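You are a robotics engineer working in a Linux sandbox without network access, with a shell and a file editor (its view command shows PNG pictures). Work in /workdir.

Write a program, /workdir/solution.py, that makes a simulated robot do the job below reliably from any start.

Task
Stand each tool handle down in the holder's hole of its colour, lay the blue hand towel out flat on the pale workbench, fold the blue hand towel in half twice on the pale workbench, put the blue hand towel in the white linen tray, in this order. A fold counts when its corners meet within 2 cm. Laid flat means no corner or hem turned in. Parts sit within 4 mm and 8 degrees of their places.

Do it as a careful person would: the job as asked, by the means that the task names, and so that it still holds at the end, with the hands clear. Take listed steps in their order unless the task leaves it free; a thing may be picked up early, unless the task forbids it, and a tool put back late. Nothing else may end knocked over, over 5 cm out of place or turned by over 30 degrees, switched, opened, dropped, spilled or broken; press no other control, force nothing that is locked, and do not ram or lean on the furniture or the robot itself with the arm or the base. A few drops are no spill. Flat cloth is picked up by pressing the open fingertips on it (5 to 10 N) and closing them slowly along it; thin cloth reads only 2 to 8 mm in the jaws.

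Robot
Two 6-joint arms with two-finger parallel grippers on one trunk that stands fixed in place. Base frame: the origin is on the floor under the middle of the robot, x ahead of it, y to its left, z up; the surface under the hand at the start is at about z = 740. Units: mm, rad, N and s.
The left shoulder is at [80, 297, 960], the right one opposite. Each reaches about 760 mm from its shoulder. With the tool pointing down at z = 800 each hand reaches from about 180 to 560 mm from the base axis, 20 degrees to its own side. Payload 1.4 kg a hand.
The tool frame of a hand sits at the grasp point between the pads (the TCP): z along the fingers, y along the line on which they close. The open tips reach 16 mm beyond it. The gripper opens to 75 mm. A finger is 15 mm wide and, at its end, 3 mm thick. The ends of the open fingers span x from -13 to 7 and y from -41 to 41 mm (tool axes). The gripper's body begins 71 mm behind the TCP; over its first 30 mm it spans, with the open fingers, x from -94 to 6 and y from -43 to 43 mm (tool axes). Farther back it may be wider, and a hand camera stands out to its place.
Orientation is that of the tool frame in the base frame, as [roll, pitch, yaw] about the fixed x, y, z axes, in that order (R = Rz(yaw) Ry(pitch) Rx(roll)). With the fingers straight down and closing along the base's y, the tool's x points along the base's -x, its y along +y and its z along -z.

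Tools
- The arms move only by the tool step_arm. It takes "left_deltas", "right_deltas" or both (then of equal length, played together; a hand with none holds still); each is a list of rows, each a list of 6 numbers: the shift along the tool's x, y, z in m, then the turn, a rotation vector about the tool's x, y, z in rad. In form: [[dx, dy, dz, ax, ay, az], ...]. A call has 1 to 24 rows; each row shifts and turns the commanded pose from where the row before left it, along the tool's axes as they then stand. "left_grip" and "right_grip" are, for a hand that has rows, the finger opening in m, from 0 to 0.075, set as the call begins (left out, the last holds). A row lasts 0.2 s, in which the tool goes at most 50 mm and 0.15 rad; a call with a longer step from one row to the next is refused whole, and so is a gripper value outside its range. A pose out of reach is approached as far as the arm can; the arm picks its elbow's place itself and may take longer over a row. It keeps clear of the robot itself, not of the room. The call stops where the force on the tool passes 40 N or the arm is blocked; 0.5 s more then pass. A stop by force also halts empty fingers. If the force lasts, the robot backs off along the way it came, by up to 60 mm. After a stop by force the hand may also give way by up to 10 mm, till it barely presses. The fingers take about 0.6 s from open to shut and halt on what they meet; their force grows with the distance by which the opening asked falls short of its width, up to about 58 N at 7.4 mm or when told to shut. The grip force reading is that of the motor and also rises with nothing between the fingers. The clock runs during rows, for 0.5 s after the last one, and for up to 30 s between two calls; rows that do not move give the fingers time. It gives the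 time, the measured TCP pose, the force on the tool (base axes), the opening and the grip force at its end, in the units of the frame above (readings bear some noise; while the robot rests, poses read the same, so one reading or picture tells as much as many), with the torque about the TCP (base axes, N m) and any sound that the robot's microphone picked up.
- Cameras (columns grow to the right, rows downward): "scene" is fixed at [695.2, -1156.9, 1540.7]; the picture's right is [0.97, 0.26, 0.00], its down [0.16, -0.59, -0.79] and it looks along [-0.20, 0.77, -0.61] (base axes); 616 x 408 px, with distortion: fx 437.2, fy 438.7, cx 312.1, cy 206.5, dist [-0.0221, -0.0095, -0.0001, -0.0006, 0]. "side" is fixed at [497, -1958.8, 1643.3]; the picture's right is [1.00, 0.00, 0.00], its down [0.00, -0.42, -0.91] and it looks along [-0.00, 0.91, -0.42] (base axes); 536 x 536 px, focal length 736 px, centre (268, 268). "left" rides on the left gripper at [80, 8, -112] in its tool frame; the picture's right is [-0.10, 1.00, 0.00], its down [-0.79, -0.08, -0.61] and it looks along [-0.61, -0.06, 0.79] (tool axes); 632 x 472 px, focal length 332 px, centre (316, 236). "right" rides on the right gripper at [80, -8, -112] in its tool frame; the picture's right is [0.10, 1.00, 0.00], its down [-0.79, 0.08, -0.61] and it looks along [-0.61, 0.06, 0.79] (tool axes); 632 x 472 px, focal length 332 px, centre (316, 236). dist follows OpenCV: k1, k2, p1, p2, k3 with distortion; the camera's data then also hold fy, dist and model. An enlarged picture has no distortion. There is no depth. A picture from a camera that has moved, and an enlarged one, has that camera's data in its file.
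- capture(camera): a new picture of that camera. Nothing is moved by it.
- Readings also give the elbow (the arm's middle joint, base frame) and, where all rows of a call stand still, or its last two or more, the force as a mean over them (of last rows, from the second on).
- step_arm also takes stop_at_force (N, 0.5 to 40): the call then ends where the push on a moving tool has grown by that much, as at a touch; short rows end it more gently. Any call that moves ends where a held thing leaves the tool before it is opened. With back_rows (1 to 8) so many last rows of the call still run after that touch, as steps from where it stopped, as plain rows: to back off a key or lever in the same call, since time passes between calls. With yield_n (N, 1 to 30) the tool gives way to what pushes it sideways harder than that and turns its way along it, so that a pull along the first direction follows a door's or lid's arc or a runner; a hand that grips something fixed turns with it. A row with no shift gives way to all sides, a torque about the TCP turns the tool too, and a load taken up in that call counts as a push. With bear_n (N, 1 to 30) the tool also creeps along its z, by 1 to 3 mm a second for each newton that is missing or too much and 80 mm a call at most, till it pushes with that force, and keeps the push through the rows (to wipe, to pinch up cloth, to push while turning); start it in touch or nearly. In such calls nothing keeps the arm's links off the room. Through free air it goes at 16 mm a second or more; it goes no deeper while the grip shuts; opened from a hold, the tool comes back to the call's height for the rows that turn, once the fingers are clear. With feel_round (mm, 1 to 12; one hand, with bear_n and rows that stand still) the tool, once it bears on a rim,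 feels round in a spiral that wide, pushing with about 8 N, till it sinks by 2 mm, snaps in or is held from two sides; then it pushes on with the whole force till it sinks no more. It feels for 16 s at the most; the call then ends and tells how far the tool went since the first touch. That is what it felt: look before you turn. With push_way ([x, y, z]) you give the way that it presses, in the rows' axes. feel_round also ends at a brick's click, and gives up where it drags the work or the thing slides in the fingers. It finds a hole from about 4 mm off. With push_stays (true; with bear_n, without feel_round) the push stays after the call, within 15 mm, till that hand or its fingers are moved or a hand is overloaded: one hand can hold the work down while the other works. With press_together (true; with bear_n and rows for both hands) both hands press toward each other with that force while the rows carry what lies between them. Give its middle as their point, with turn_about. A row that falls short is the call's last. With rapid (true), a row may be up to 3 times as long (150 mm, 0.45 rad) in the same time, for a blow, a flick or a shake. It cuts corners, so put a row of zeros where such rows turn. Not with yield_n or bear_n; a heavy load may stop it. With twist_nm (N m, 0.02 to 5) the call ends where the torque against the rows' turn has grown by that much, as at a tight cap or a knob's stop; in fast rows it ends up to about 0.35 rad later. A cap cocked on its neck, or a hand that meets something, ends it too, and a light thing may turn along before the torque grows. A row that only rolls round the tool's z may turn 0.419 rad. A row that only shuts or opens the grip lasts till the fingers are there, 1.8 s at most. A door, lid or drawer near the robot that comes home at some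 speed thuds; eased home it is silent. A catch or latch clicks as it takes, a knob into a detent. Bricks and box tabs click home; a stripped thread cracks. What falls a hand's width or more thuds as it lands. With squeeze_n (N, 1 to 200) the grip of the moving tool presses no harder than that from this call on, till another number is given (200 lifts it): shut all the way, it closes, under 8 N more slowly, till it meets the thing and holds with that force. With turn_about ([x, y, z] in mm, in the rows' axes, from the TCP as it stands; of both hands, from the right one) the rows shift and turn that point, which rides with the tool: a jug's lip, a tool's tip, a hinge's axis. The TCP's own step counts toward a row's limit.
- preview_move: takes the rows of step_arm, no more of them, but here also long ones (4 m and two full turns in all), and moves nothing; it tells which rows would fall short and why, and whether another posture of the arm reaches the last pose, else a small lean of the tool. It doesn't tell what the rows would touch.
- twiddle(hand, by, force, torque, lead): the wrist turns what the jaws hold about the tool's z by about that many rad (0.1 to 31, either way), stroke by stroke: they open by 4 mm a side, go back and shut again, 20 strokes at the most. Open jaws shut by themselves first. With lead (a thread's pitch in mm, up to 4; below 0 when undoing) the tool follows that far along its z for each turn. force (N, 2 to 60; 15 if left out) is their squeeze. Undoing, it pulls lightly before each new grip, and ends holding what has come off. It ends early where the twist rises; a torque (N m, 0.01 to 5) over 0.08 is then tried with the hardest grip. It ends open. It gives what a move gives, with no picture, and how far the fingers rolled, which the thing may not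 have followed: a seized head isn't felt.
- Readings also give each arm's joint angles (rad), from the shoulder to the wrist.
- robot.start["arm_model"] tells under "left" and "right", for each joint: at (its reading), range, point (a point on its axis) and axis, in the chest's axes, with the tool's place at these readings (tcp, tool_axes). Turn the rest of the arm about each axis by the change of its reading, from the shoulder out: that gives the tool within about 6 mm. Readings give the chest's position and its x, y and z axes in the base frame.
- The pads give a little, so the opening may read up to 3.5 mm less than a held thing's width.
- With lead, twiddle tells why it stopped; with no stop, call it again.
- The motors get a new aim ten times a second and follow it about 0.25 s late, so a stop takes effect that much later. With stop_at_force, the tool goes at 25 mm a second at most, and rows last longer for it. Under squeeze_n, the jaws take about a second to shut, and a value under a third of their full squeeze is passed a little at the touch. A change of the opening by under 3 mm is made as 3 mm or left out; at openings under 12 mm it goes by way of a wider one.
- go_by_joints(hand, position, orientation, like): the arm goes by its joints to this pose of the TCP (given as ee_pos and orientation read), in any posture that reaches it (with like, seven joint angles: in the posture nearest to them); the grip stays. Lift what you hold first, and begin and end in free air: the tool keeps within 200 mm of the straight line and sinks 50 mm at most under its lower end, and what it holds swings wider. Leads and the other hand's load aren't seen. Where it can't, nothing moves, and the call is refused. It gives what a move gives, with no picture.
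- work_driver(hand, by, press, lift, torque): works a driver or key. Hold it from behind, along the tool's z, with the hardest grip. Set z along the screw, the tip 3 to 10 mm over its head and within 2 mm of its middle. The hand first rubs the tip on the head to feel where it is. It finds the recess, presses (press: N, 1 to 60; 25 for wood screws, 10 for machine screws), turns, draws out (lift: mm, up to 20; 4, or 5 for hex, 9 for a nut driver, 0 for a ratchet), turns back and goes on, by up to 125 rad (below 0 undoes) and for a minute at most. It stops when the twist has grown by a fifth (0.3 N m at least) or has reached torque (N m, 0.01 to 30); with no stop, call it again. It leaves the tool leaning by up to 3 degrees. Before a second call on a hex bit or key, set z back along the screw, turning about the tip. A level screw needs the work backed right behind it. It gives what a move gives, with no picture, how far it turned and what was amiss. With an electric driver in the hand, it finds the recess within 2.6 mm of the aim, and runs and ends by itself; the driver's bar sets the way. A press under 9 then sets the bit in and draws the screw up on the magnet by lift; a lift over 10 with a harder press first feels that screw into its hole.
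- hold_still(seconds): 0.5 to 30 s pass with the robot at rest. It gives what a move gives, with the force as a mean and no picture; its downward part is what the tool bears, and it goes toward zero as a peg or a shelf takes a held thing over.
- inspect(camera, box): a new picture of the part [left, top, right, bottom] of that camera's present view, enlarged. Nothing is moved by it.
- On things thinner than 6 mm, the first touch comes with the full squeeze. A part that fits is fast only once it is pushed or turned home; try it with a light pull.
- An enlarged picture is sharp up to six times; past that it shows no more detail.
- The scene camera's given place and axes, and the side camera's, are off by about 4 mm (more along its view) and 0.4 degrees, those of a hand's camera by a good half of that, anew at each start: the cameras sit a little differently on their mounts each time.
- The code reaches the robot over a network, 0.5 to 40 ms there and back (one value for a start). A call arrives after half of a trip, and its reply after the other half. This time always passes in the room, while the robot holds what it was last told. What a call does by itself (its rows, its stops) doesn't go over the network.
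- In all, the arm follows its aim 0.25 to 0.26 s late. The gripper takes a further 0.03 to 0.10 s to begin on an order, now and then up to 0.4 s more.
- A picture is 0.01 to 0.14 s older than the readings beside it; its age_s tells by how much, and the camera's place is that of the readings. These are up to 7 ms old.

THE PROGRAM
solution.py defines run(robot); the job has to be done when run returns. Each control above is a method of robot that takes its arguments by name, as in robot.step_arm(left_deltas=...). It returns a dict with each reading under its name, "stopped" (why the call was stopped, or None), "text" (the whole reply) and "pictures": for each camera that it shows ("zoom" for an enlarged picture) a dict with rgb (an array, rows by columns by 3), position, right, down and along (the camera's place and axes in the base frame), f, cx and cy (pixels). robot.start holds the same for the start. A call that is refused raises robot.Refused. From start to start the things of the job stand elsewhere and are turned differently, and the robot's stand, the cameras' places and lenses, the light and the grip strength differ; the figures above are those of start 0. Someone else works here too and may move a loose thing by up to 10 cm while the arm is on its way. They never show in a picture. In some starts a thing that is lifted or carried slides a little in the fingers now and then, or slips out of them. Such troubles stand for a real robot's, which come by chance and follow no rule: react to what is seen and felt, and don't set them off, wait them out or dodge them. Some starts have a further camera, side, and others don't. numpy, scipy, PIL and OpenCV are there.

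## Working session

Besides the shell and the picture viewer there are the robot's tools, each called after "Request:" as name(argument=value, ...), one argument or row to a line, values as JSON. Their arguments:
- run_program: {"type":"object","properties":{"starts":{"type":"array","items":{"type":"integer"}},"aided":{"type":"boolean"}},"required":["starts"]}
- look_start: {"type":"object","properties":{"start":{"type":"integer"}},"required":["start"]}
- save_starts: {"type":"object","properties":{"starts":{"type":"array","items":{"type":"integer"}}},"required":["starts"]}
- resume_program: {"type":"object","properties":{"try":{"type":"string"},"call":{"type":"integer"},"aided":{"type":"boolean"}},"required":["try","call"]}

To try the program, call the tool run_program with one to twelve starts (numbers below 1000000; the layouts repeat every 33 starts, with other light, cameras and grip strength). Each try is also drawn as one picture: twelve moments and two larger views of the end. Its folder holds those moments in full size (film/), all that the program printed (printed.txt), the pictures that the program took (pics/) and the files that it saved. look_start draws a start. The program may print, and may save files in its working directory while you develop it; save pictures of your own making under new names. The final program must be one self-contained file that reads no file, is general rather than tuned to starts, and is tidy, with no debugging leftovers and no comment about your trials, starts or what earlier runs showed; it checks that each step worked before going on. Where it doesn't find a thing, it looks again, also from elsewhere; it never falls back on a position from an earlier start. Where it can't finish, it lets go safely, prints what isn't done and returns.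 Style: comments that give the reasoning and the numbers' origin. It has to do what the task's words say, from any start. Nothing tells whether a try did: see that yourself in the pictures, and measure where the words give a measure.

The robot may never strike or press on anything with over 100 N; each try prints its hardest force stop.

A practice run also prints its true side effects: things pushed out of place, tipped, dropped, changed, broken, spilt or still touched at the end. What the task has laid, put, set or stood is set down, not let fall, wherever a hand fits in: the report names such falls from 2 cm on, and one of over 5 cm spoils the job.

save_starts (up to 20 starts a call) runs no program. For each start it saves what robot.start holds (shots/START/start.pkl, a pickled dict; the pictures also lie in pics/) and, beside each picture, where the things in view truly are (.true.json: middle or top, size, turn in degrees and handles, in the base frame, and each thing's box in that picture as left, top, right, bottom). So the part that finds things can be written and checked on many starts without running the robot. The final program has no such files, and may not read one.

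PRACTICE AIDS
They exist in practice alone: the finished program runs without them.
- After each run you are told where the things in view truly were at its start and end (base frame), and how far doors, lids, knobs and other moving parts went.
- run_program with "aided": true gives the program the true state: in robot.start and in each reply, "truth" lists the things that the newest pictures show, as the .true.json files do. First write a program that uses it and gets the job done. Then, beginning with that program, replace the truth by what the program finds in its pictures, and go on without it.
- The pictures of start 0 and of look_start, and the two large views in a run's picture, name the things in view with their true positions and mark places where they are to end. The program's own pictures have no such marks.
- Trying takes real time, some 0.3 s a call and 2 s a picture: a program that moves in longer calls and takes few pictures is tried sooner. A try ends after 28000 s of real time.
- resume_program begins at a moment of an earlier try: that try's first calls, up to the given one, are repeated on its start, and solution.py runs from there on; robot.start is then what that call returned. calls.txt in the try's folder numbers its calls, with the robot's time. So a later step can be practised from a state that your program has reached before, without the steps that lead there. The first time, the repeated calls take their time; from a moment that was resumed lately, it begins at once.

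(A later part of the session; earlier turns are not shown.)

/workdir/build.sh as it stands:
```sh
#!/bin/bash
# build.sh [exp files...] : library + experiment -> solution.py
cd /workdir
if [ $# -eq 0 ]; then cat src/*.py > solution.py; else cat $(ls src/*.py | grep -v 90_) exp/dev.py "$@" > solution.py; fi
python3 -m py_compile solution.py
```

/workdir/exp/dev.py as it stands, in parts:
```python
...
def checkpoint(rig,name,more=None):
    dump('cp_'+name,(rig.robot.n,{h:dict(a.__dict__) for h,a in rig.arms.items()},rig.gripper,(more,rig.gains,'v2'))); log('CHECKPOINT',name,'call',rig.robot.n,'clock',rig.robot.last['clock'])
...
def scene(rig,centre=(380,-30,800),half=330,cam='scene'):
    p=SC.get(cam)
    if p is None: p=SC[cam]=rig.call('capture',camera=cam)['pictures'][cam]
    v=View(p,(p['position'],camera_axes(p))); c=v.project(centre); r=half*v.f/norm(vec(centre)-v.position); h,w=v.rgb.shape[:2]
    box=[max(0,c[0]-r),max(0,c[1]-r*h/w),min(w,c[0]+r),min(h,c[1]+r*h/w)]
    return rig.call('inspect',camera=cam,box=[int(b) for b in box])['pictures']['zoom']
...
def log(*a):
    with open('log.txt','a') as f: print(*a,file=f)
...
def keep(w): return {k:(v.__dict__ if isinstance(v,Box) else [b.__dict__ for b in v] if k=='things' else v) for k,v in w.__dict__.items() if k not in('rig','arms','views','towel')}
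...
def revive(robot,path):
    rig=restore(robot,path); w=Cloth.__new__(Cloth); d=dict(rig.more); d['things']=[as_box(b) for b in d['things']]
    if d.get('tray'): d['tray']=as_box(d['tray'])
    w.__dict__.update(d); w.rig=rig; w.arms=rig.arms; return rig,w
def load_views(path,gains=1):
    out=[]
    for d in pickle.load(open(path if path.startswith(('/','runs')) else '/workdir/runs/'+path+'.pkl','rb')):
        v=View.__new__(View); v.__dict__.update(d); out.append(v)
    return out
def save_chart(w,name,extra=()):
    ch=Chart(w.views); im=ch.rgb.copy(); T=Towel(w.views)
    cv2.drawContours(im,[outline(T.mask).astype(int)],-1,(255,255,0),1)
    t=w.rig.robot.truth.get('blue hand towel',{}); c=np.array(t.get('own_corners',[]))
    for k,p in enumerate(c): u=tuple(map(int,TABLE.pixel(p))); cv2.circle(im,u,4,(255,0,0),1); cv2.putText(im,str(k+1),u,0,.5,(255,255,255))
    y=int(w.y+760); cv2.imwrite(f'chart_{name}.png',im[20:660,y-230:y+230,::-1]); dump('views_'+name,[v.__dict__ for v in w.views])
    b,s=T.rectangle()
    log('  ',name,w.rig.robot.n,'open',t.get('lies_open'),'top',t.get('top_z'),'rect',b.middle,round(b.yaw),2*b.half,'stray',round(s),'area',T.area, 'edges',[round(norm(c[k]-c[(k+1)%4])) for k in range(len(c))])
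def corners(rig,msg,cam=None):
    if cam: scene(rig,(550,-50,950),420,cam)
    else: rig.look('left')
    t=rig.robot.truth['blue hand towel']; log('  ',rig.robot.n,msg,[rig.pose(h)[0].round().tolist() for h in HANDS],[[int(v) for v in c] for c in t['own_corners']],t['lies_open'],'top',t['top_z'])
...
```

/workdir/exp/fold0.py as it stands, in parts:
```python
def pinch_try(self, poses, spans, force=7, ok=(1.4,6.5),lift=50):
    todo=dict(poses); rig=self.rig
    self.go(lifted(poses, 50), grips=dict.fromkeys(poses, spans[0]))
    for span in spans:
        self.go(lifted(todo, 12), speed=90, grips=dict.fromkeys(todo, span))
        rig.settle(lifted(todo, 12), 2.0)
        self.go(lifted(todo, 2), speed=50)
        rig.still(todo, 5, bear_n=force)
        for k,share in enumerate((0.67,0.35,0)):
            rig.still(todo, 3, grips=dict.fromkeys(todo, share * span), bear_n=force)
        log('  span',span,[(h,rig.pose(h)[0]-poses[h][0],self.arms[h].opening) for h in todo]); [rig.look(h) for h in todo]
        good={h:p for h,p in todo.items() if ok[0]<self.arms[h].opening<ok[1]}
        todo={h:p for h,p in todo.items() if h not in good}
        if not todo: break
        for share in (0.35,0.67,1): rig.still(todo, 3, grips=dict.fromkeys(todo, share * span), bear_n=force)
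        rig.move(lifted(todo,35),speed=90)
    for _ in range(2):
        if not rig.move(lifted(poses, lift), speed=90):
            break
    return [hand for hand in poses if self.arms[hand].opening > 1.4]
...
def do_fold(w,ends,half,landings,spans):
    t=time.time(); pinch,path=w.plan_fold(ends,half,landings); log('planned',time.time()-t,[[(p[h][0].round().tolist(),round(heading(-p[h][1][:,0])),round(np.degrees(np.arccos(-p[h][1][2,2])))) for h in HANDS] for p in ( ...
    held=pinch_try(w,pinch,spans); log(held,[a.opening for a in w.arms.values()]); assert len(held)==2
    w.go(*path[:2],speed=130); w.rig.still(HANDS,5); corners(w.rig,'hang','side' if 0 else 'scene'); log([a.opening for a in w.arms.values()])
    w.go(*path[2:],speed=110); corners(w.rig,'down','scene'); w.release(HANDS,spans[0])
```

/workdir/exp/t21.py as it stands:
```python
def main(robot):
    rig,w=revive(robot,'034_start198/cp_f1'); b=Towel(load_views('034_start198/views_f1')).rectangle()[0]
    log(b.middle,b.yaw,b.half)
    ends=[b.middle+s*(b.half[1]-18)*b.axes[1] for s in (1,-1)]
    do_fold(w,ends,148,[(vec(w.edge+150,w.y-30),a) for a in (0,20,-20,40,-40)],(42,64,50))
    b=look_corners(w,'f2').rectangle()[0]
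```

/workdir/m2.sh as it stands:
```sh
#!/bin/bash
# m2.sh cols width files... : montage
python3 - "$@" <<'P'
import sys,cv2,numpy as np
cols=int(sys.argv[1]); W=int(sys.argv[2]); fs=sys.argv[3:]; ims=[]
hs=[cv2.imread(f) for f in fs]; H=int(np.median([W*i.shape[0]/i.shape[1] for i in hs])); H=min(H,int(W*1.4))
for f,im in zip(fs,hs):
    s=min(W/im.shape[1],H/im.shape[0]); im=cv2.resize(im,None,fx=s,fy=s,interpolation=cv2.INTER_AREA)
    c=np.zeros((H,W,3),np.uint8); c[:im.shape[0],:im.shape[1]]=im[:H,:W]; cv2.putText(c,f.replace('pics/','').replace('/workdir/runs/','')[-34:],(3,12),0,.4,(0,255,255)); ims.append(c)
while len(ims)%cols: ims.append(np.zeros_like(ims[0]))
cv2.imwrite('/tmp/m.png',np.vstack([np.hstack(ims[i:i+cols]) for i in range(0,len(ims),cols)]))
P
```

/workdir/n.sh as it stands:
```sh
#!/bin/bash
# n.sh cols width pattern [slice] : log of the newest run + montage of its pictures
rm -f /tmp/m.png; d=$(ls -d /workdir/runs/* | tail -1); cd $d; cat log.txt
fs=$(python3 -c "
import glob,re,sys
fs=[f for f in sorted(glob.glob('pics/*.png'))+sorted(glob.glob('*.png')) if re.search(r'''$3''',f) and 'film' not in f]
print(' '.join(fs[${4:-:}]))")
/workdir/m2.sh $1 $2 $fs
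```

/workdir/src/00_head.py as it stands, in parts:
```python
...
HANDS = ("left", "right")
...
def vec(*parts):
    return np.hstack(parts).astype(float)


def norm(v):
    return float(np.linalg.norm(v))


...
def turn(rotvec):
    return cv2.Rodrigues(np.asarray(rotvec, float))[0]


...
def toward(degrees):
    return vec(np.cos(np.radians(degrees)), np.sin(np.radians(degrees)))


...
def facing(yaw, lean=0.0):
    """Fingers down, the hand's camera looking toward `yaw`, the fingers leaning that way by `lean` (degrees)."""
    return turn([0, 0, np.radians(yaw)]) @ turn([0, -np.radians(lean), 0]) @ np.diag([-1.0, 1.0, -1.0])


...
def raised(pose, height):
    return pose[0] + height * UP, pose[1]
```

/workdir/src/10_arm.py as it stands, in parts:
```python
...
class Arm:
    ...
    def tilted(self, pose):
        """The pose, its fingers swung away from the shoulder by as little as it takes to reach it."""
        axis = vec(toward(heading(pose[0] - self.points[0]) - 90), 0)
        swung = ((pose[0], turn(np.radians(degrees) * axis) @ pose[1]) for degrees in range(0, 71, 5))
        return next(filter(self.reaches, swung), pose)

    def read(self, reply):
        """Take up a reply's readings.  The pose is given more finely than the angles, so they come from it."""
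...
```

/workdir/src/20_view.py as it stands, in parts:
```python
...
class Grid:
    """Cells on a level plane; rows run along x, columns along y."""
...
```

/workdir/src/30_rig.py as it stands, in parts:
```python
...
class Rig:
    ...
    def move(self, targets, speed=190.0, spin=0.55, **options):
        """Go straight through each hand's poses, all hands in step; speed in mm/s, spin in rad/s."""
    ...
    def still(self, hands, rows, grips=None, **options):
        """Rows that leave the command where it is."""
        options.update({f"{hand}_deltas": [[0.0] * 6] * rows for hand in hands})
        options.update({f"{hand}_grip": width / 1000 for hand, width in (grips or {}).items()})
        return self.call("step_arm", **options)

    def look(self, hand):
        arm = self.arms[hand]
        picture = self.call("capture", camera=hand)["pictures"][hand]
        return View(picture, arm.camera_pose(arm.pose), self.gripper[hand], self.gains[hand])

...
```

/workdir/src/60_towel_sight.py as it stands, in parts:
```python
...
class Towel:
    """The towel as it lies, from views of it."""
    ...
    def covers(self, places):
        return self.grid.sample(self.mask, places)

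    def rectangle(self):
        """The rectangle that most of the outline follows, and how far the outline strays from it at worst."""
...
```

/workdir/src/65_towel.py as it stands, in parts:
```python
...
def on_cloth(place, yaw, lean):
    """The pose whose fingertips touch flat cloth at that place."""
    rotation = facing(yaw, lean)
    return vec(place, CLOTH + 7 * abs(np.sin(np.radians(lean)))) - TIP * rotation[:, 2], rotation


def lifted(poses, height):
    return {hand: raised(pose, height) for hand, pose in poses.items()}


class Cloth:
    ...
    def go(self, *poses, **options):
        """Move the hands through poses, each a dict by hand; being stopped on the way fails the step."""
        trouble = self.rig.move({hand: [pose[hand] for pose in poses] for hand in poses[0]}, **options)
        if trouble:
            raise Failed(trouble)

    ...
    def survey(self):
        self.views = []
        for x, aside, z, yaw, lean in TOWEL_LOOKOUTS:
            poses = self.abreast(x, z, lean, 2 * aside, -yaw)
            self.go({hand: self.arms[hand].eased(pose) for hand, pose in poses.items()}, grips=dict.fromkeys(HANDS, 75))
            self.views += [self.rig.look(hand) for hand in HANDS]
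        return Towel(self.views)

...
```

Request:
resume_program(
  try="034_start198",
  call=108,
  aided=true,
)

```text
start 198: the program ran to its end; ended at 182 s after 47 calls; force stops 0; side effects: none; picture: runs/040_start198/film.png
truly, at the start (base frame, mm): clay tool holder middle [562.0, 240.0, 771.0], turned -90.0 degrees; red round brush middle [302.0, 245.0, 767.0], turned 135.0 degrees; blue flat brush middle [347.0, 246.0, 767.0], turned 135.0 degrees; green loop tool middle [392.0, 243.0, 767.0], turned 134.0 degrees; yellow ball tool middle [437.0, 245.0, 767.0], turned 139.0 degrees; black paddle tool middle [482.0, 244.0, 767.0], turned 137.0 degrees; blue hand towel middle [421.0, -159.0, 757.0], its own corners [[488.0, -135.0, 741.0], [516.0, -221.0, 789.0], [389.0, -273.0, 741.0], [226.0, -81.0, 734.0]], 35% lying open; pale workbench top [582.0, -150.0, 740.0], turned -90.0 degrees; kit tray top [469.0, -439.0, 744.0], turned -109.0 degrees; tool rest middle [392.0, 274.0, 757.0], turned -90.0 degrees; tool board middle [437.0, 240.0, 744.0], turned -90.0 degrees
truly, at the end (base frame, mm): clay tool holder middle [562.0, 240.0, 771.0], turned -90.0 degrees; red round brush middle [302.0, 245.0, 767.0], turned 135.0 degrees; blue flat brush middle [347.0, 246.0, 767.0], turned 135.0 degrees; green loop tool middle [392.0, 243.0, 767.0], turned 134.0 degrees; yellow ball tool middle [437.0, 245.0, 767.0], turned 139.0 degrees; black paddle tool middle [482.0, 244.0, 767.0], turned 137.0 degrees; blue hand towel middle [361.0, -93.0, 747.0], its own corners [[452.0, -200.0, 742.0], [383.0, -209.0, 741.0], [399.0, -211.0, 741.0], [452.0, -205.0, 741.0]], 27% lying open; pale workbench top [582.0, -150.0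, 740.0], turned -90.0 degrees; kit tray top [469.0, -439.0, 744.0], turned -109.0 degrees; tool board middle [437.0, 240.0, 744.0], turned -90.0 degrees; tool rest middle [392.0, 274.0, 757.0], turned -90.0 degrees; white linen tray middle [469.0, -439.0, 755.0], turned -109.0 degrees
```

```bash
cd /workdir && ./n.sh 5 340 'left|right|zoom|chart' 1:
```

```text
[ 498.7 -158.6] [ 499.4 -159.4]
  at [array([-0.1,  0.9,  0.9])]
   (3, 38, 3.5) [(array([3.9, 1.3, 0.3]), 37.8, array([-2.1, -1.2,  7.6]))]
   (12, 20, 4) [(array([4.6, 2.9, 0.2]), 20.3, array([-0.4, -0.8,  8.9]))]
   (22, 0, 4) [(array([4.4, 3.9, 1.3]), 4.0, array([ 1.6, -0.7, 12.1]))]
  held [4.0] [array([-0.6,  0.5,  2.9])]
[336.5   9.4] [340.3   5.4]
  span 50 [('left', array([ 1.8, -2.9, -0.2]), 5.4)]
[3.0, 4.0]
   139 hang [[441.0, 9.0, 937.0], [442.0, -185.0, 932.0]] [[487, -200, 817], [421, -203, 800], [425, -202, 803], [492, -196, 802]] 0.11 top 938.0
[3.0, 4.0] [array([-0.2,  0.2,  4.3]), array([ 0.1,  2.1, -0.9])]
   143 down [[304.0, 8.0, 766.0], [301.0, -187.0, 768.0]] [[452, -200, 742], [383, -209, 741], [399, -211, 741], [452, -205, 741]] 0.26 top 777.0
   f2 155 open 0.27 top 770.0 rect [ 360.7 -101.9] 85 [223.8 168.6] stray 27 area 35391.0 edges [70, 16, 53, 5]
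[[452.0, -200.0, 742.0], [383.0, -209.0, 741.0], [399.0, -211.0, 741.0], [452.0, -205.0, 741.0]]
CHECKPOINT f2 call 155 clock 181.9
```

View /tmp/m.png

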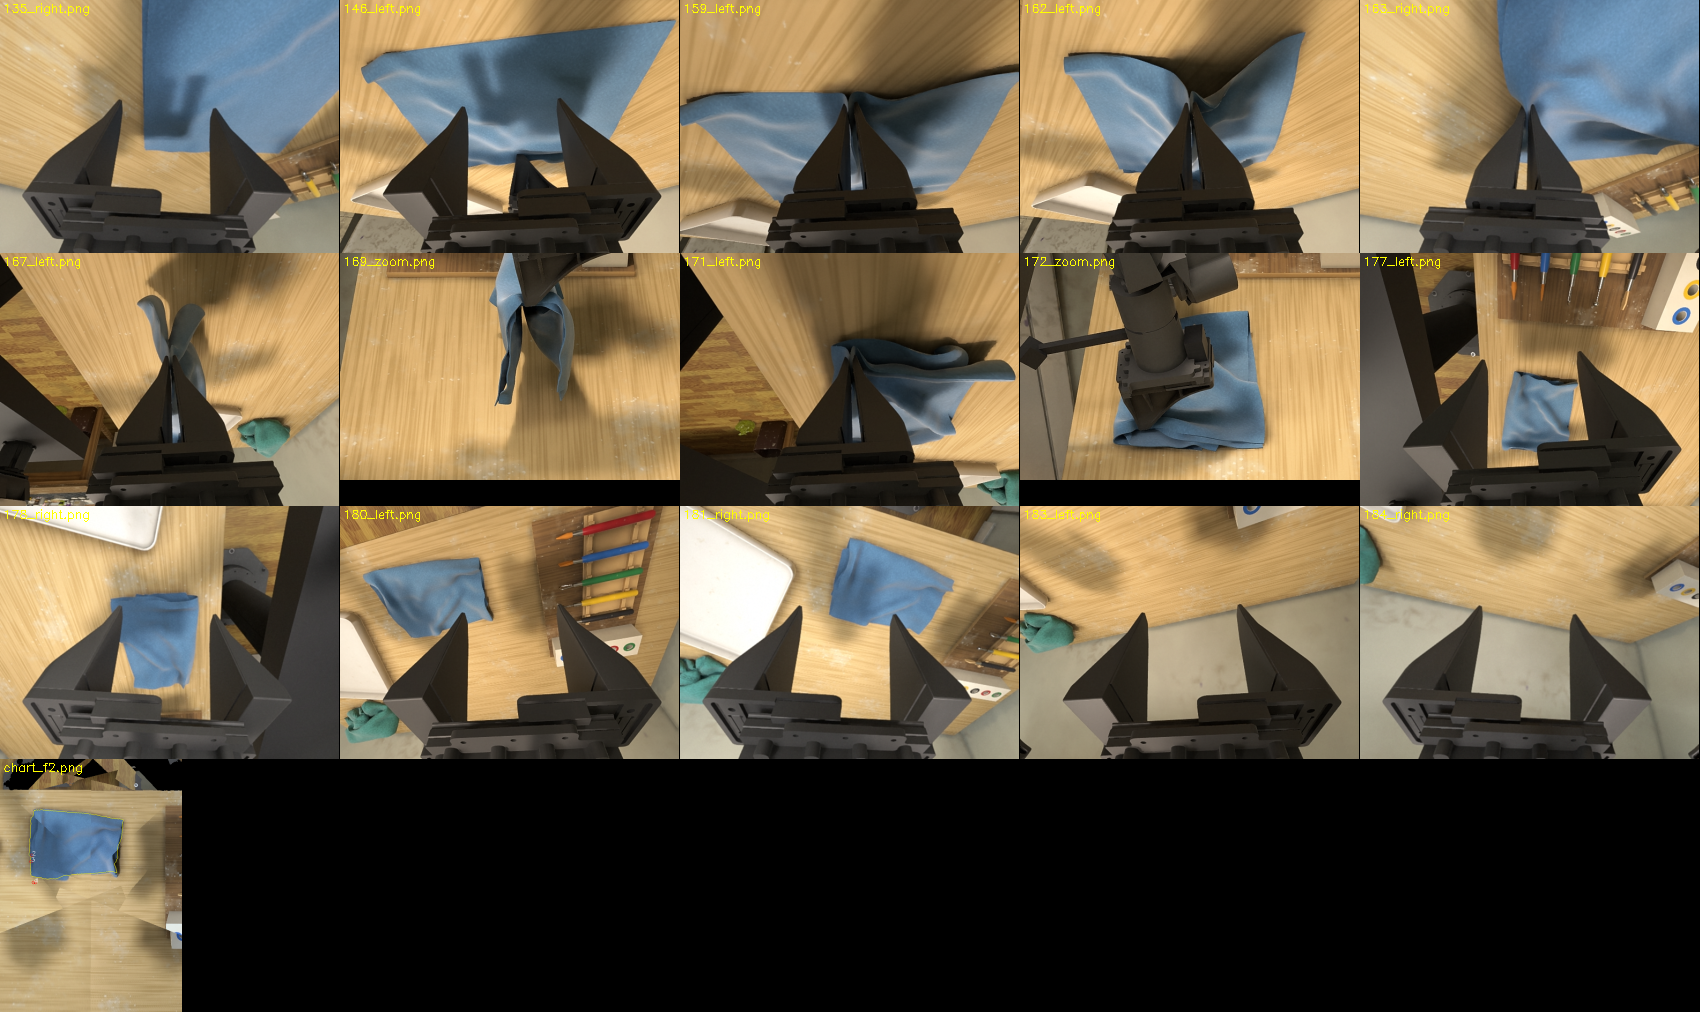

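```bash
cd /workdir && cat > exp/t24.py <<'E'
def hem(w,h,p,inward):
    T=Towel([w.rig.look(h)],Grid(p-80,p+80,0.5)); s=np.arange(-70,70,.5)
    pts=p+s[:,None]*toward(inward); return pts[np.argmax(T.covers(pts))]
def snap(rig,h,name):
    im=rig.look(h).rgb[90:290,190:440].copy(); cv2.putText(im,name,(2,12),0,.42,(255,0,0)); SN.append(im)
SN=[]
def sheet(cols):
    ims=SN+[np.zeros_like(SN[0])]*(-len(SN)%cols); cv2.imwrite('sheet.png',np.vstack([np.hstack(ims[i:i+cols]) for i in range(0,len(ims),cols)])[...,::-1])
def main(robot):
    rig,w=revive(robot,'034_start198/cp_f1'); b=Towel(load_views('034_start198/views_f1')).rectangle()[0]
    w.go({'left':(vec(300,200,950),facing(-46,12))}); h='right'; inward=b.yaw+90
    for off,span,force,lean in ((0,75,7,12),(-75,60,14,12),(60,60,7,25),(5,66,14,0),(-70,75,14,25),(65,48,14,12),(-5,60,20,12),(-65,66,7,0),(55,75,14,0)):
        p=b.middle-b.half[1]*b.axes[1]+off*b.axes[0]
        w.go({h:w.arms[h].tilted(raised(on_cloth(p+18*b.axes[1],inward,lean),50))},grips={h:75}); p=hem(w,h,p,inward)
        P={h:w.arms[h].tilted(on_cloth(p+18*b.axes[1],inward,lean))}
        w.go(lifted(P,10),grips={h:span},speed=90); w.go(lifted(P,2),speed=50); rig.still(P,5,bear_n=force)
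        for k,share in enumerate((0.7,0.4,0)):
            rig.still(P,3,grips={h:share*span},bear_n=force)
            if k: snap(rig,h,f'{span} {force}N {lean} o={w.arms[h].opening}')
        for share in (0.5,1): rig.still(P,3,grips={h:share*span},bear_n=force)
        rig.move(lifted(P,50),speed=90); sheet(6)
    corners(rig,'end')
E
./build.sh exp/t24.py
```

```text
(no output)
```

Request:
resume_program(
  try="034_start198",
  call=108,
  aided=true,
)

```text
start 198: the program ran to its end; ended at 155 s after 14 calls; force stops 0; side effects: none; picture: runs/041_start198/film.png
truly, at the start (base frame, mm): clay tool holder middle [562.0, 240.0, 771.0], turned -90.0 degrees; red round brush middle [302.0, 245.0, 767.0], turned 135.0 degrees; blue flat brush middle [347.0, 246.0, 767.0], turned 135.0 degrees; green loop tool middle [392.0, 243.0, 767.0], turned 134.0 degrees; yellow ball tool middle [437.0, 245.0, 767.0], turned 139.0 degrees; black paddle tool middle [482.0, 244.0, 767.0], turned 137.0 degrees; blue hand towel middle [421.0, -159.0, 757.0], its own corners [[488.0, -135.0, 741.0], [516.0, -221.0, 789.0], [389.0, -273.0, 741.0], [226.0, -81.0, 734.0]], 35% lying open; pale workbench top [582.0, -150.0, 740.0], turned -90.0 degrees; kit tray top [469.0, -439.0, 744.0], turned -109.0 degrees; tool rest middle [392.0, 274.0, 757.0], turned -90.0 degrees; tool board middle [437.0, 240.0, 744.0], turned -90.0 degrees
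truly, at the end (base frame, mm): clay tool holder middle [562.0, 240.0, 771.0], turned -90.0 degrees; red round brush middle [302.0, 245.0, 767.0], turned 135.0 degrees; blue flat brush middle [347.0, 246.0, 767.0], turned 135.0 degrees; green loop tool middle [392.0, 243.0, 767.0], turned 134.0 degrees; yellow ball tool middle [437.0, 245.0, 767.0], turned 139.0 degrees; black paddle tool middle [482.0, 244.0, 767.0], turned 137.0 degrees; blue hand towel middle [443.0, -74.0, 743.0], its own corners [[620.0, -61.0, 743.0], [427.0, -248.0, 748.0], [433.0, -246.0, 751.0], [625.0, -51.0, 741.0]], 49% lying open; pale workbench top [582.0, -150.0, 740.0], turned -90.0 degrees; kit tray top [469.0, -439.0, 744.0], turned -109.0 degrees; tool rest middle [392.0, 274.0, 757.0], turned -90.0 degrees; tool board middle [437.0, 240.0, 744.0], turned -90.0 degrees; white linen tray middle [469.0, -439.0, 755.0], turned -109.0 degrees
EXC OutOfReach("the right hand can't reach [ 435. -200.  809.]") [('main', 1491), ('go', 1202), ('move', 403), ('follow', 364), ('commands', 225), ('solve', 185)]
```

```bash
cd /workdir && d=$(ls -d runs/* | tail -1); cat $d/log.txt; cp $d/sheet.png /tmp/m.png
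```

```text
cat: runs/041_start198/log.txt: No such file or directory
```

View /tmp/m.png

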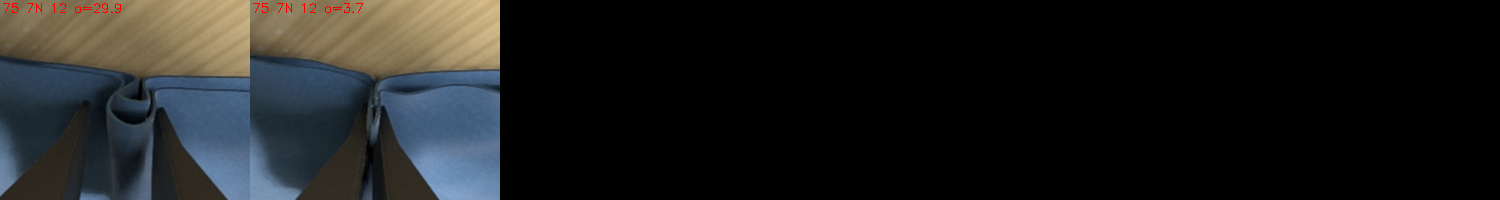

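```bash
cd /workdir && python3 - <<'E'
s=open('exp/t24.py').read()
s=s[:s.index('def main')]
open('exp/snap.py','w').write(s)
E
cat > exp/t24.py <<'E'
def main(robot):
    rig,w=revive(robot,'034_start198/cp_f1'); b=Towel(load_views('034_start198/views_f1')).rectangle()[0]
    for off,span,force,lean in ((0,75,7,12),(-52,75,7,0),(37,75,12,12),(-14,66,7,12),(-60,66,12,0),(22,75,7,20)):
        P={}
        for h,s in (('left',1),('right',-1)):
            p=b.middle+s*b.half[0]*b.axes[0]+off*b.axes[1]; inward=b.yaw+90+90*s
            w.go({h:w.arms[h].tilted(raised(on_cloth(p+18*toward(inward),inward,lean),50))},grips={h:75}); p=hem(w,h,p,inward)
            P[h]=w.arms[h].tilted(on_cloth(p+18*toward(inward),inward,lean))
        w.go(lifted(P,10),grips=dict.fromkeys(P,span),speed=90); w.go(lifted(P,2),speed=50); rig.still(P,5,bear_n=force)
        for k,share in enumerate((0.7,0.4,0)):
            rig.still(P,3,grips=dict.fromkeys(P,share*span),bear_n=force)
            if k: [snap(rig,h,f'{h} {span} {force}N {lean} o={w.arms[h].opening}') for h in P]
        for share in (0.5,1): rig.still(P,3,grips=dict.fromkeys(P,share*span),bear_n=force)
        rig.move(lifted(P,50),speed=90); sheet(4)
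    corners(rig,'end')
E
sed -i 's/rgb\[90:290,190:440\]/rgb[110:260,190:440]/' exp/snap.py
./build.sh exp/snap.py exp/t24.py
```

```text
(no output)
```

Request:
resume_program(
  try="034_start198",
  call=108,
  aided=true,
)

```text
start 198: the program ran to its end; ended at 141 s after 4 calls; force stops 0; side effects: none; picture: runs/042_start198/film.png
truly, at the start (base frame, mm): clay tool holder middle [562.0, 240.0, 771.0], turned -90.0 degrees; red round brush middle [302.0, 245.0, 767.0], turned 135.0 degrees; blue flat brush middle [347.0, 246.0, 767.0], turned 135.0 degrees; green loop tool middle [392.0, 243.0, 767.0], turned 134.0 degrees; yellow ball tool middle [437.0, 245.0, 767.0], turned 139.0 degrees; black paddle tool middle [482.0, 244.0, 767.0], turned 137.0 degrees; blue hand towel middle [421.0, -159.0, 757.0], its own corners [[488.0, -135.0, 741.0], [516.0, -221.0, 789.0], [389.0, -273.0, 741.0], [226.0, -81.0, 734.0]], 35% lying open; pale workbench top [582.0, -150.0, 740.0], turned -90.0 degrees; kit tray top [469.0, -439.0, 744.0], turned -109.0 degrees; tool rest middle [392.0, 274.0, 757.0], turned -90.0 degrees; tool board middle [437.0, 240.0, 744.0], turned -90.0 degrees
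truly, at the end (base frame, mm): clay tool holder middle [562.0, 240.0, 771.0], turned -90.0 degrees; red round brush middle [302.0, 245.0, 767.0], turned 135.0 degrees; blue flat brush middle [347.0, 246.0, 767.0], turned 135.0 degrees; green loop tool middle [392.0, 243.0, 767.0], turned 134.0 degrees; yellow ball tool middle [437.0, 245.0, 767.0], turned 139.0 degrees; black paddle tool middle [482.0, 244.0, 767.0], turned 137.0 degrees; blue hand towel middle [432.0, -70.0, 742.0], its own corners [[616.0, -53.0, 742.0], [398.0, -248.0, 746.0], [407.0, -247.0, 752.0], [621.0, -47.0, 741.0]], 50% lying open; pale workbench top [582.0, -150.0, 740.0], turned -90.0 degrees; kit tray top [469.0, -439.0, 744.0], turned -109.0 degrees; tool board middle [437.0, 240.0, 744.0], turned -90.0 degrees; tool rest middle [392.0, 274.0, 757.0], turned -90.0 degrees; white linen tray middle [469.0, -439.0, 755.0], turned -109.0 degrees
EXC OutOfReach("the left hand can't reach [514.  18. 769.]") [('main', 1494), ('go', 1202), ('move', 403), ('follow', 364), ('commands', 225), ('solve', 185)]
```

```bash
cd /workdir && d=$(ls -d runs/* | tail -1); cat $d/log.txt; cp $d/sheet.png /tmp/m.png
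```

```text
cat: runs/042_start198/log.txt: No such file or directory
cp: cannot stat 'runs/042_start198/sheet.png': No such file or directory
```

View /tmp/m.png

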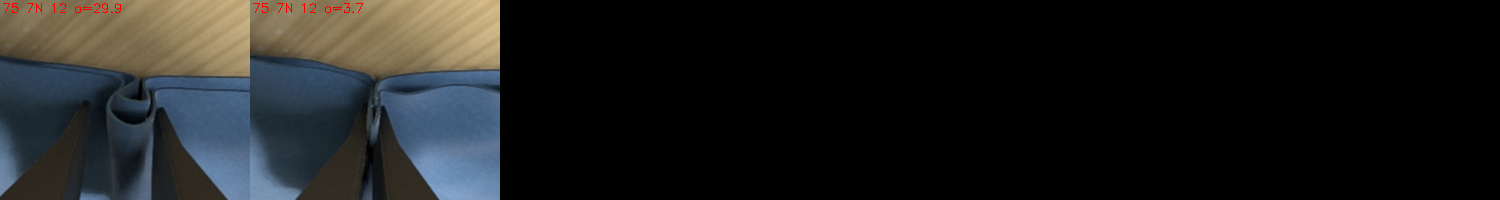

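```bash
cd /workdir && sed -i 's/,(42,64,50))/,(75,66,75))/' exp/t21.py; sed -i "s/corners(w.rig,'hang','side' if 0 else 'scene')/corners(w.rig,'hang'); scene(w.rig,path[1]['right'][0]-60*UP,200)/; s/corners(w.rig,'down','scene')/corners(w.rig,'down'); scene(w.rig,path[-1]['right'][0],200)/" exp/fold0.py; ./build.sh exp/fold0.py exp/t21.py
```

```text
(no output)
```

Request:
resume_program(
  try="034_start198",
  call=108,
  aided=true,
)

```text
start 198: the program ran to its end; ended at 222 s after 63 calls; force stops 0; side effects: none; picture: runs/043_start198/film.png
truly, at the start (base frame, mm): clay tool holder middle [562.0, 240.0, 771.0], turned -90.0 degrees; red round brush middle [302.0, 245.0, 767.0], turned 135.0 degrees; blue flat brush middle [347.0, 246.0, 767.0], turned 135.0 degrees; green loop tool middle [392.0, 243.0, 767.0], turned 134.0 degrees; yellow ball tool middle [437.0, 245.0, 767.0], turned 139.0 degrees; black paddle tool middle [482.0, 244.0, 767.0], turned 137.0 degrees; blue hand towel middle [421.0, -159.0, 757.0], its own corners [[488.0, -135.0, 741.0], [516.0, -221.0, 789.0], [389.0, -273.0, 741.0], [226.0, -81.0, 734.0]], 35% lying open; pale workbench top [582.0, -150.0, 740.0], turned -90.0 degrees; kit tray top [469.0, -439.0, 744.0], turned -109.0 degrees; tool rest middle [392.0, 274.0, 757.0], turned -90.0 degrees; tool board middle [437.0, 240.0, 744.0], turned -90.0 degrees
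truly, at the end (base frame, mm): clay tool holder middle [562.0, 240.0, 771.0], turned -90.0 degrees; red round brush middle [302.0, 245.0, 767.0], turned 135.0 degrees; blue flat brush middle [347.0, 246.0, 767.0], turned 135.0 degrees; green loop tool middle [392.0, 243.0, 767.0], turned 134.0 degrees; yellow ball tool middle [437.0, 245.0, 767.0], turned 139.0 degrees; black paddle tool middle [482.0, 244.0, 767.0], turned 137.0 degrees; blue hand towel middle [403.0, -135.0, 754.0], its own corners [[429.0, -264.0, 741.0], [392.0, -203.0, 741.0], [423.0, -209.0, 741.0], [428.0, -225.0, 741.0]], 24% lying open; pale workbench top [582.0, -150.0, 740.0], turned -90.0 degrees; kit tray top [469.0, -439.0, 744.0], turned -109.0 degrees; tool board middle [437.0, 240.0, 744.0], turned -90.0 degrees; tool rest middle [392.0, 274.0, 757.0], turned -90.0 degrees; white linen tray middle [469.0, -439.0, 755.0], turned -109.0 degrees
```

```bash
cd /workdir && ./n.sh 5 340 'left|right|zoom|chart' 1:-3
```

```text
[417.6 -74.6] 43.99123643446123 [147.2 116.8]
planned 0.9662933349609375 [[([347.0, -1.0, 759.0], -46, 12), ([489.0, -148.0, 759.0], 134, 12)], [([442.0, 13.0, 933.0], -90, 12), ([442.0, -191.0, 933.0], 90, 12)], [([302.0, 13.0, 764.0], -90, 12), ([302.0, -191.0, 764.0], 90, 12)]]
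  span 75 [('left', array([ 3. , -4.1, -0.8]), 6.6), ('right', array([ 1. , -0.5,  0.9]), 4.0)]
  span 66 [('left', array([ 3.7, -5.5, -1.1]), 6.6)]
  span 75 [('left', array([ 5.8, -6.8, -1.4]), 7.4)]
['left', 'right'] [74.9, 4.0]
   155 hang [[441.0, 12.0, 939.0], [438.0, -187.0, 930.0]] [[436, -217, 797], [425, -191, 803], [444, -189, 797], [443, -215, 768]] 0.15 top 933.0
[74.9, 3.8]
   159 down [[301.0, 9.0, 765.0], [305.0, -188.0, 765.0]] [[417, -263, 741], [389, -201, 741], [411, -210, 744], [419, -224, 741]] 0.23 top 792.0
   f2 171 open 0.24 top 792.0 rect [ 405.7 -139.6] 69 [226.  140.1] stray 20 area 30581.0 edges [71, 32, 17, 39]
[[429.0, -264.0, 741.0], [392.0, -203.0, 741.0], [423.0, -209.0, 741.0], [428.0, -225.0, 741.0]]
CHECKPOINT f2 call 171 clock 221.7
```

View /tmp/m.png

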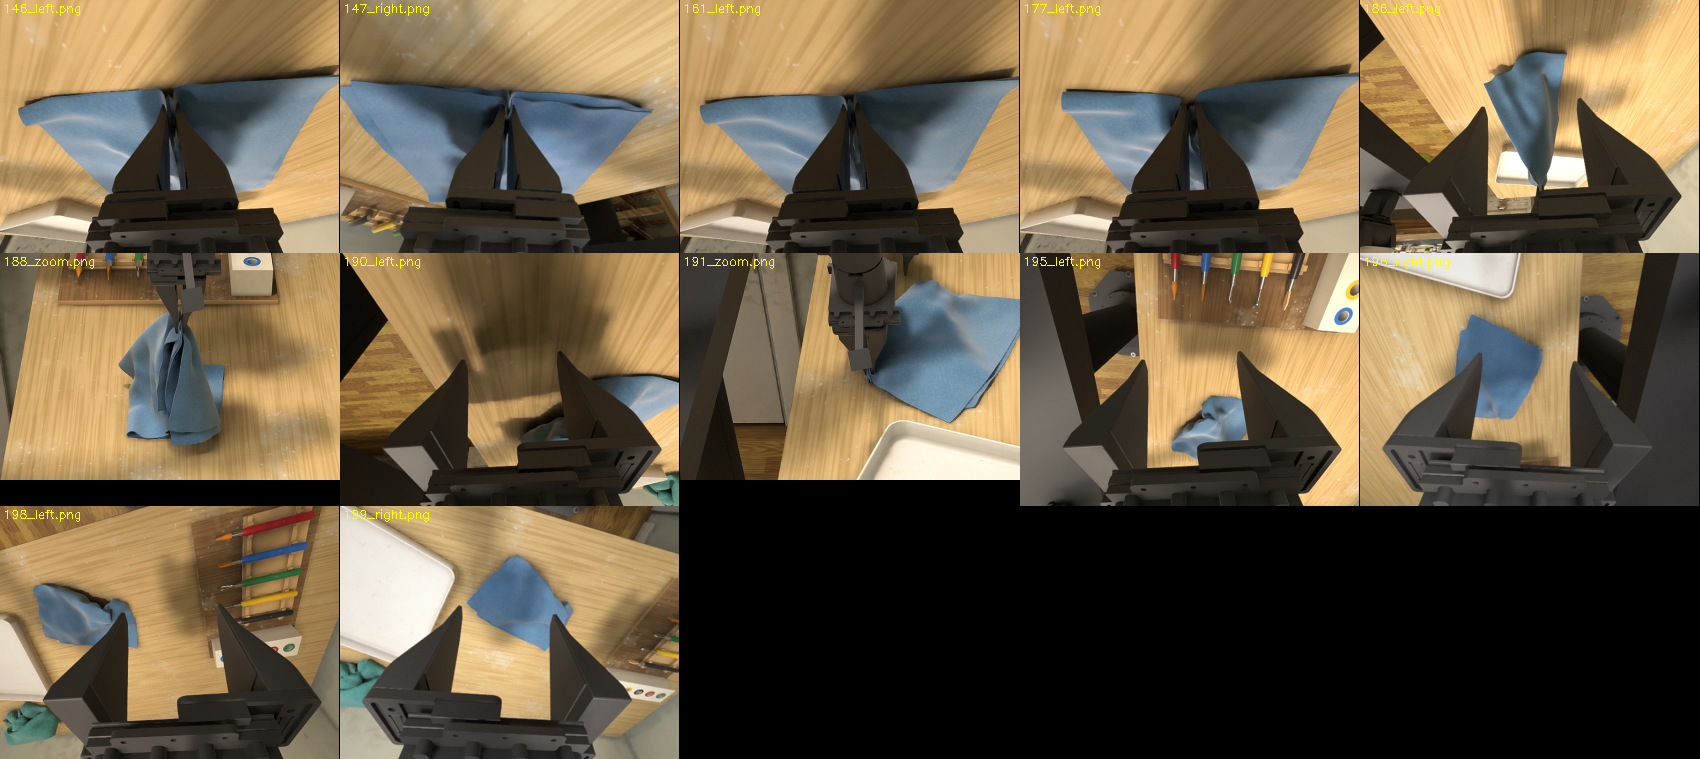

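```bash
cd /workdir && sed -i 's/ok=(1.4,6.5)/ok=(1.4,10)/' exp/fold0.py; ./build.sh exp/fold0.py exp/t21.py
```

```text
(no output)
```

Request:
resume_program(
  try="034_start198",
  call=108,
  aided=true,
)

```text
start 198: the program ran to its end; ended at 189 s after 46 calls; force stops 0; side effects: none; picture: runs/044_start198/film.png
truly, at the start (base frame, mm): clay tool holder middle [562.0, 240.0, 771.0], turned -90.0 degrees; red round brush middle [302.0, 245.0, 767.0], turned 135.0 degrees; blue flat brush middle [347.0, 246.0, 767.0], turned 135.0 degrees; green loop tool middle [392.0, 243.0, 767.0], turned 134.0 degrees; yellow ball tool middle [437.0, 245.0, 767.0], turned 139.0 degrees; black paddle tool middle [482.0, 244.0, 767.0], turned 137.0 degrees; blue hand towel middle [421.0, -159.0, 757.0], its own corners [[488.0, -135.0, 741.0], [516.0, -221.0, 789.0], [389.0, -273.0, 741.0], [226.0, -81.0, 734.0]], 35% lying open; pale workbench top [582.0, -150.0, 740.0], turned -90.0 degrees; kit tray top [469.0, -439.0, 744.0], turned -109.0 degrees; tool rest middle [392.0, 274.0, 757.0], turned -90.0 degrees; tool board middle [437.0, 240.0, 744.0], turned -90.0 degrees
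truly, at the end (base frame, mm): clay tool holder middle [562.0, 240.0, 771.0], turned -90.0 degrees; red round brush middle [302.0, 245.0, 767.0], turned 135.0 degrees; blue flat brush middle [347.0, 246.0, 767.0], turned 135.0 degrees; green loop tool middle [392.0, 243.0, 767.0], turned 134.0 degrees; yellow ball tool middle [437.0, 245.0, 767.0], turned 139.0 degrees; black paddle tool middle [482.0, 244.0, 767.0], turned 137.0 degrees; blue hand towel middle [350.0, -79.0, 746.0], its own corners [[411.0, -202.0, 741.0], [385.0, -193.0, 741.0], [405.0, -198.0, 741.0], [426.0, -194.0, 742.0]], 27% lying open; pale workbench top [582.0, -150.0, 740.0], turned -90.0 degrees; kit tray top [469.0, -439.0, 744.0], turned -109.0 degrees; tool board middle [437.0, 240.0, 744.0], turned -90.0 degrees; tool rest middle [392.0, 274.0, 757.0], turned -90.0 degrees; white linen tray middle [469.0, -439.0, 755.0], turned -109.0 degrees
```

```bash
cd /workdir && ./n.sh 4 380 'left|right|zoom|chart' 3:-3
```

```text
[417.6 -74.6] 43.99123643446123 [147.2 116.8]
planned 0.833268404006958 [[([347.0, -1.0, 759.0], -46, 12), ([489.0, -148.0, 759.0], 134, 12)], [([442.0, 13.0, 933.0], -90, 12), ([442.0, -191.0, 933.0], 90, 12)], [([302.0, 13.0, 764.0], -90, 12), ([302.0, -191.0, 764.0], 90, 12)]]
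  span 75 [('left', array([ 3.9, -4.4, -1. ]), 4.8), ('right', array([1.5, 4.9, 0.8]), 10.6)]
  span 66 [('right', array([ 8.7, 10.9,  0.2]), 4.3)]
['left', 'right'] [4.6, 4.2]
   138 hang [[443.0, 13.0, 931.0], [439.0, -189.0, 928.0]] [[463, -204, 807], [429, -186, 799], [434, -186, 795], [466, -195, 789]] 0.06 top 942.0
[4.5, 4.2]
   142 down [[300.0, 14.0, 770.0], [302.0, -186.0, 770.0]] [[415, -200, 741], [387, -192, 741], [407, -195, 741], [428, -191, 741]] 0.21 top 784.0
   f2 154 open 0.27 top 773.0 rect [337.8 -86.1] 84 [231.5 151.8] stray 16 area 34863.0 edges [28, 21, 21, 17]
[[411.0, -202.0, 741.0], [385.0, -193.0, 741.0], [405.0, -198.0, 741.0], [426.0, -194.0, 742.0]]
CHECKPOINT f2 call 154 clock 188.6
```

View /tmp/m.png

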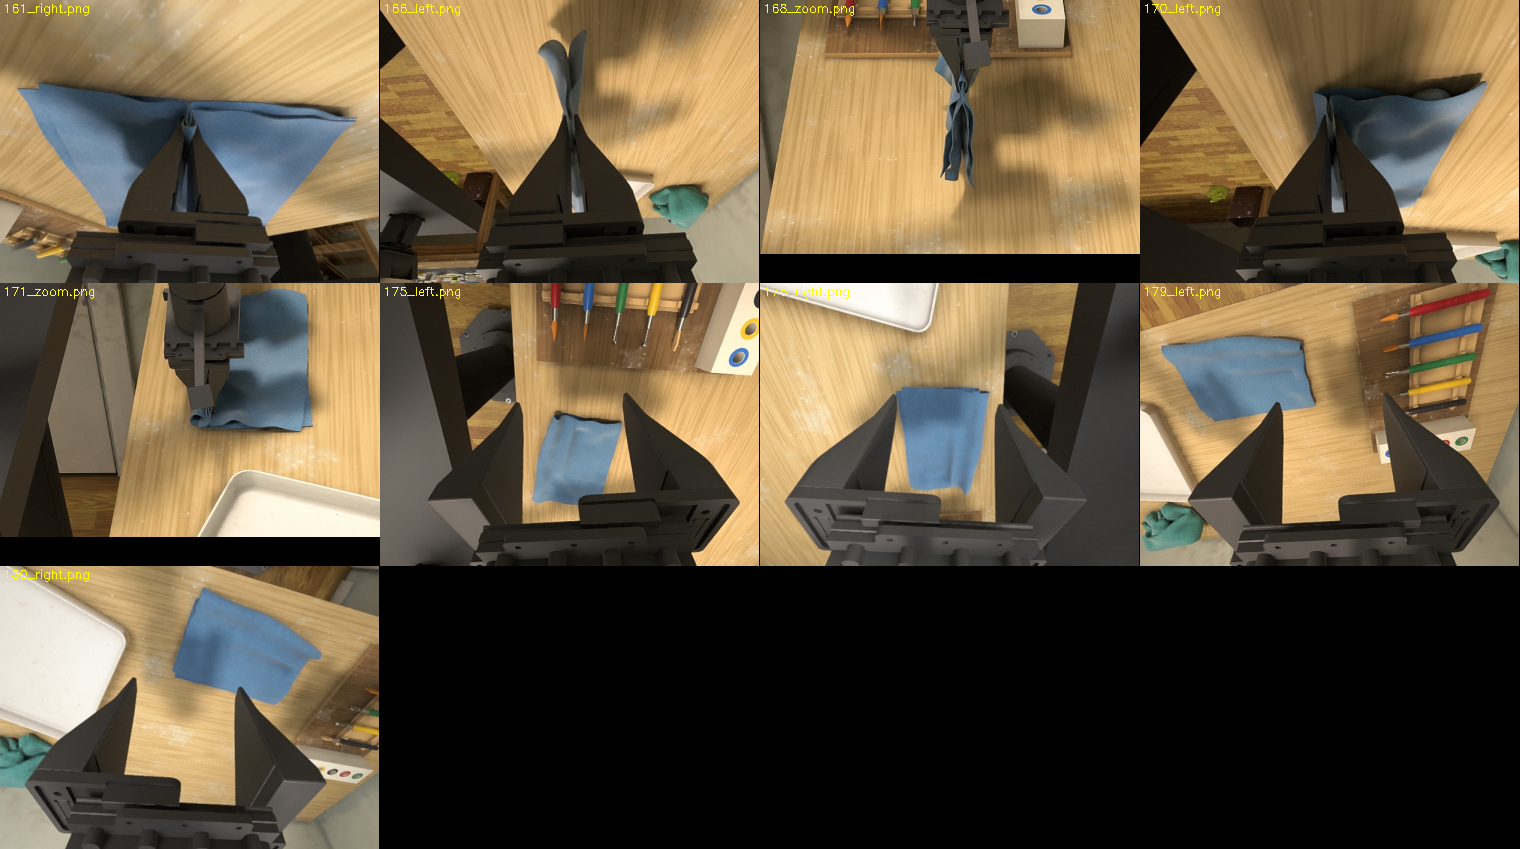

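```bash
cd /workdir && cat > exp/t25.py <<'E'
def spread_of(rig):
    c=np.array(rig.robot.truth['blue hand towel']['own_corners']); return round(max(norm(a-b) for a in c for b in c))
def main(robot):
    rig,w=revive(robot,'034_start198/cp_f1'); rig.robot.n=138
    for a in rig.arms.values(): a.read(robot.start); a.command=a.q.copy()
    def at(x,z,roll): return {h:(vec(x,y,z),turn([0,-np.radians(roll),0])@facing(yaw,12)) for h,y,yaw in (('left',13,-90),('right',-191,90))}
    for roll,drag,zend in ((0,90,772),(45,90,765),(45,170,765),(60,90,760)):
        x0=350; 
        w.go(at(x0+110+drag,905,max(roll,30)),speed=110); rig.still(HANDS,3); corners(rig,'hang')
        w.go(at(x0+110+drag,880,max(roll,30)),at(x0+75+drag*.8,840,max(roll,20)),at(x0+drag*.5,zend+12,roll),at(x0,zend,roll),speed=90); corners(rig,f'down {roll} {drag}'); log(spread_of(rig)); scene(rig,(x0+50,-190,760),110)
        if roll==60: break
        w.go(at(x0+80,905,roll),speed=110)
    rig.still(HANDS,3,grips=dict.fromkeys(HANDS,20)); w.go(at(x0-35,zend+30,roll),at(x0-35,zend+80,roll),speed=80); corners(rig,'free'); scene(rig,(x0+50,-190,760),110)
    T=w.survey(); save_chart(w,'f2'); checkpoint(rig,'f2',keep(w))
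E
./build.sh exp/t25.py
```

```text
(no output)
```

Request:
resume_program(
  try="044_start198",
  call=138,
  aided=true,
)

```text
start 198: the program ran to its end; ended at 207 s after 25 calls; force stops 0; side effects: kit towel is still touched; picture: runs/045_start198/film.png
truly, at the start (base frame, mm): clay tool holder middle [562.0, 240.0, 771.0], turned -90.0 degrees; red round brush middle [302.0, 245.0, 767.0], turned 135.0 degrees; blue flat brush middle [347.0, 246.0, 767.0], turned 135.0 degrees; green loop tool middle [392.0, 243.0, 767.0], turned 134.0 degrees; yellow ball tool middle [437.0, 245.0, 767.0], turned 139.0 degrees; black paddle tool middle [482.0, 244.0, 767.0], turned 137.0 degrees; blue hand towel middle [421.0, -159.0, 757.0], its own corners [[488.0, -135.0, 741.0], [516.0, -221.0, 789.0], [389.0, -273.0, 741.0], [226.0, -81.0, 734.0]], 35% lying open; pale workbench top [582.0, -150.0, 740.0], turned -90.0 degrees; kit tray top [469.0, -439.0, 744.0], turned -109.0 degrees; tool rest middle [392.0, 274.0, 757.0], turned -90.0 degrees; tool board middle [437.0, 240.0, 744.0], turned -90.0 degrees
truly, at the end (base frame, mm): clay tool holder middle [562.0, 240.0, 771.0], turned -90.0 degrees; red round brush middle [302.0, 245.0, 767.0], turned 135.0 degrees; blue flat brush middle [347.0, 246.0, 767.0], turned 135.0 degrees; green loop tool middle [392.0, 243.0, 767.0], turned 134.0 degrees; yellow ball tool middle [437.0, 245.0, 767.0], turned 139.0 degrees; black paddle tool middle [482.0, 244.0, 767.0], turned 137.0 degrees; blue hand towel middle [587.0, -85.0, 846.0], its own corners [[602.0, -207.0, 802.0], [578.0, -194.0, 775.0], [581.0, -194.0, 776.0], [611.0, -200.0, 780.0]], 11% lying open; pale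 workbench top [582.0, -150.0, 740.0], turned -90.0 degrees; kit tray top [469.0, -439.0, 744.0], turned -109.0 degrees; tool board middle [437.0, 240.0, 744.0], turned -90.0 degrees; white linen tray middle [469.0, -439.0, 755.0], turned -109.0 degrees; tool rest middle [392.0, 274.0, 757.0], turned -90.0 degrees; teal t-shirt middle [770.0, -561.0, 772.0], its own corners (two of the hem, then the upper outer ends) [[717.0, -528.0, 741.0], [775.0, -577.0, 741.0], [787.0, -672.0, 747.0], [715.0, -611.0, 753.0]], the middle of its top edge [788.0, -681.0, 744.0], 18% lying open
EXC OutOfReach("the right hand can't reach [ 350. -191.  760.]") [('main', 1487), ('go', 1202), ('move', 403), ('follow', 364), ('commands', 225), ('solve', 185)]
```

```bash
cd /workdir && ./n.sh 5 340 'zoom'
```

```text
   141 hang [[548.0, 15.0, 901.0], [545.0, -192.0, 907.0]] [[589, -209, 793], [544, -191, 779], [553, -189, 776], [595, -202, 774]] 0.08 top 917.0
   143 down 0 90 [[357.0, 12.0, 772.0], [355.0, -191.0, 773.0]] [[471, -206, 745], [469, -198, 741], [476, -196, 741], [488, -201, 748]] 0.22 top 785.0
20
   149 hang [[547.0, 13.0, 903.0], [547.0, -195.0, 900.0]] [[593, -206, 791], [564, -192, 769], [568, -190, 770], [602, -199, 770]] 0.09 top 910.0
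   151 down 45 90 [[354.0, 13.0, 765.0], [360.0, -192.0, 765.0]] [[490, -203, 748], [497, -194, 741], [501, -192, 742], [508, -197, 750]] 0.25 top 772.0
19
   156 hang [[630.0, 13.0, 905.0], [627.0, -194.0, 905.0]] [[679, -208, 797], [645, -195, 776], [657, -194, 775], [684, -200, 777]] 0.09 top 914.0
   158 down 45 170 [[347.0, 15.0, 765.0], [354.0, -189.0, 768.0]] [[483, -201, 747], [490, -192, 741], [493, -190, 742], [501, -194, 749]] 0.25 top 774.0
19
   163 hang [[551.0, 14.0, 905.0], [550.0, -191.0, 903.0]] [[602, -207, 802], [578, -194, 775], [581, -194, 776], [610, -200, 780]] 0.11 top 908.0
```

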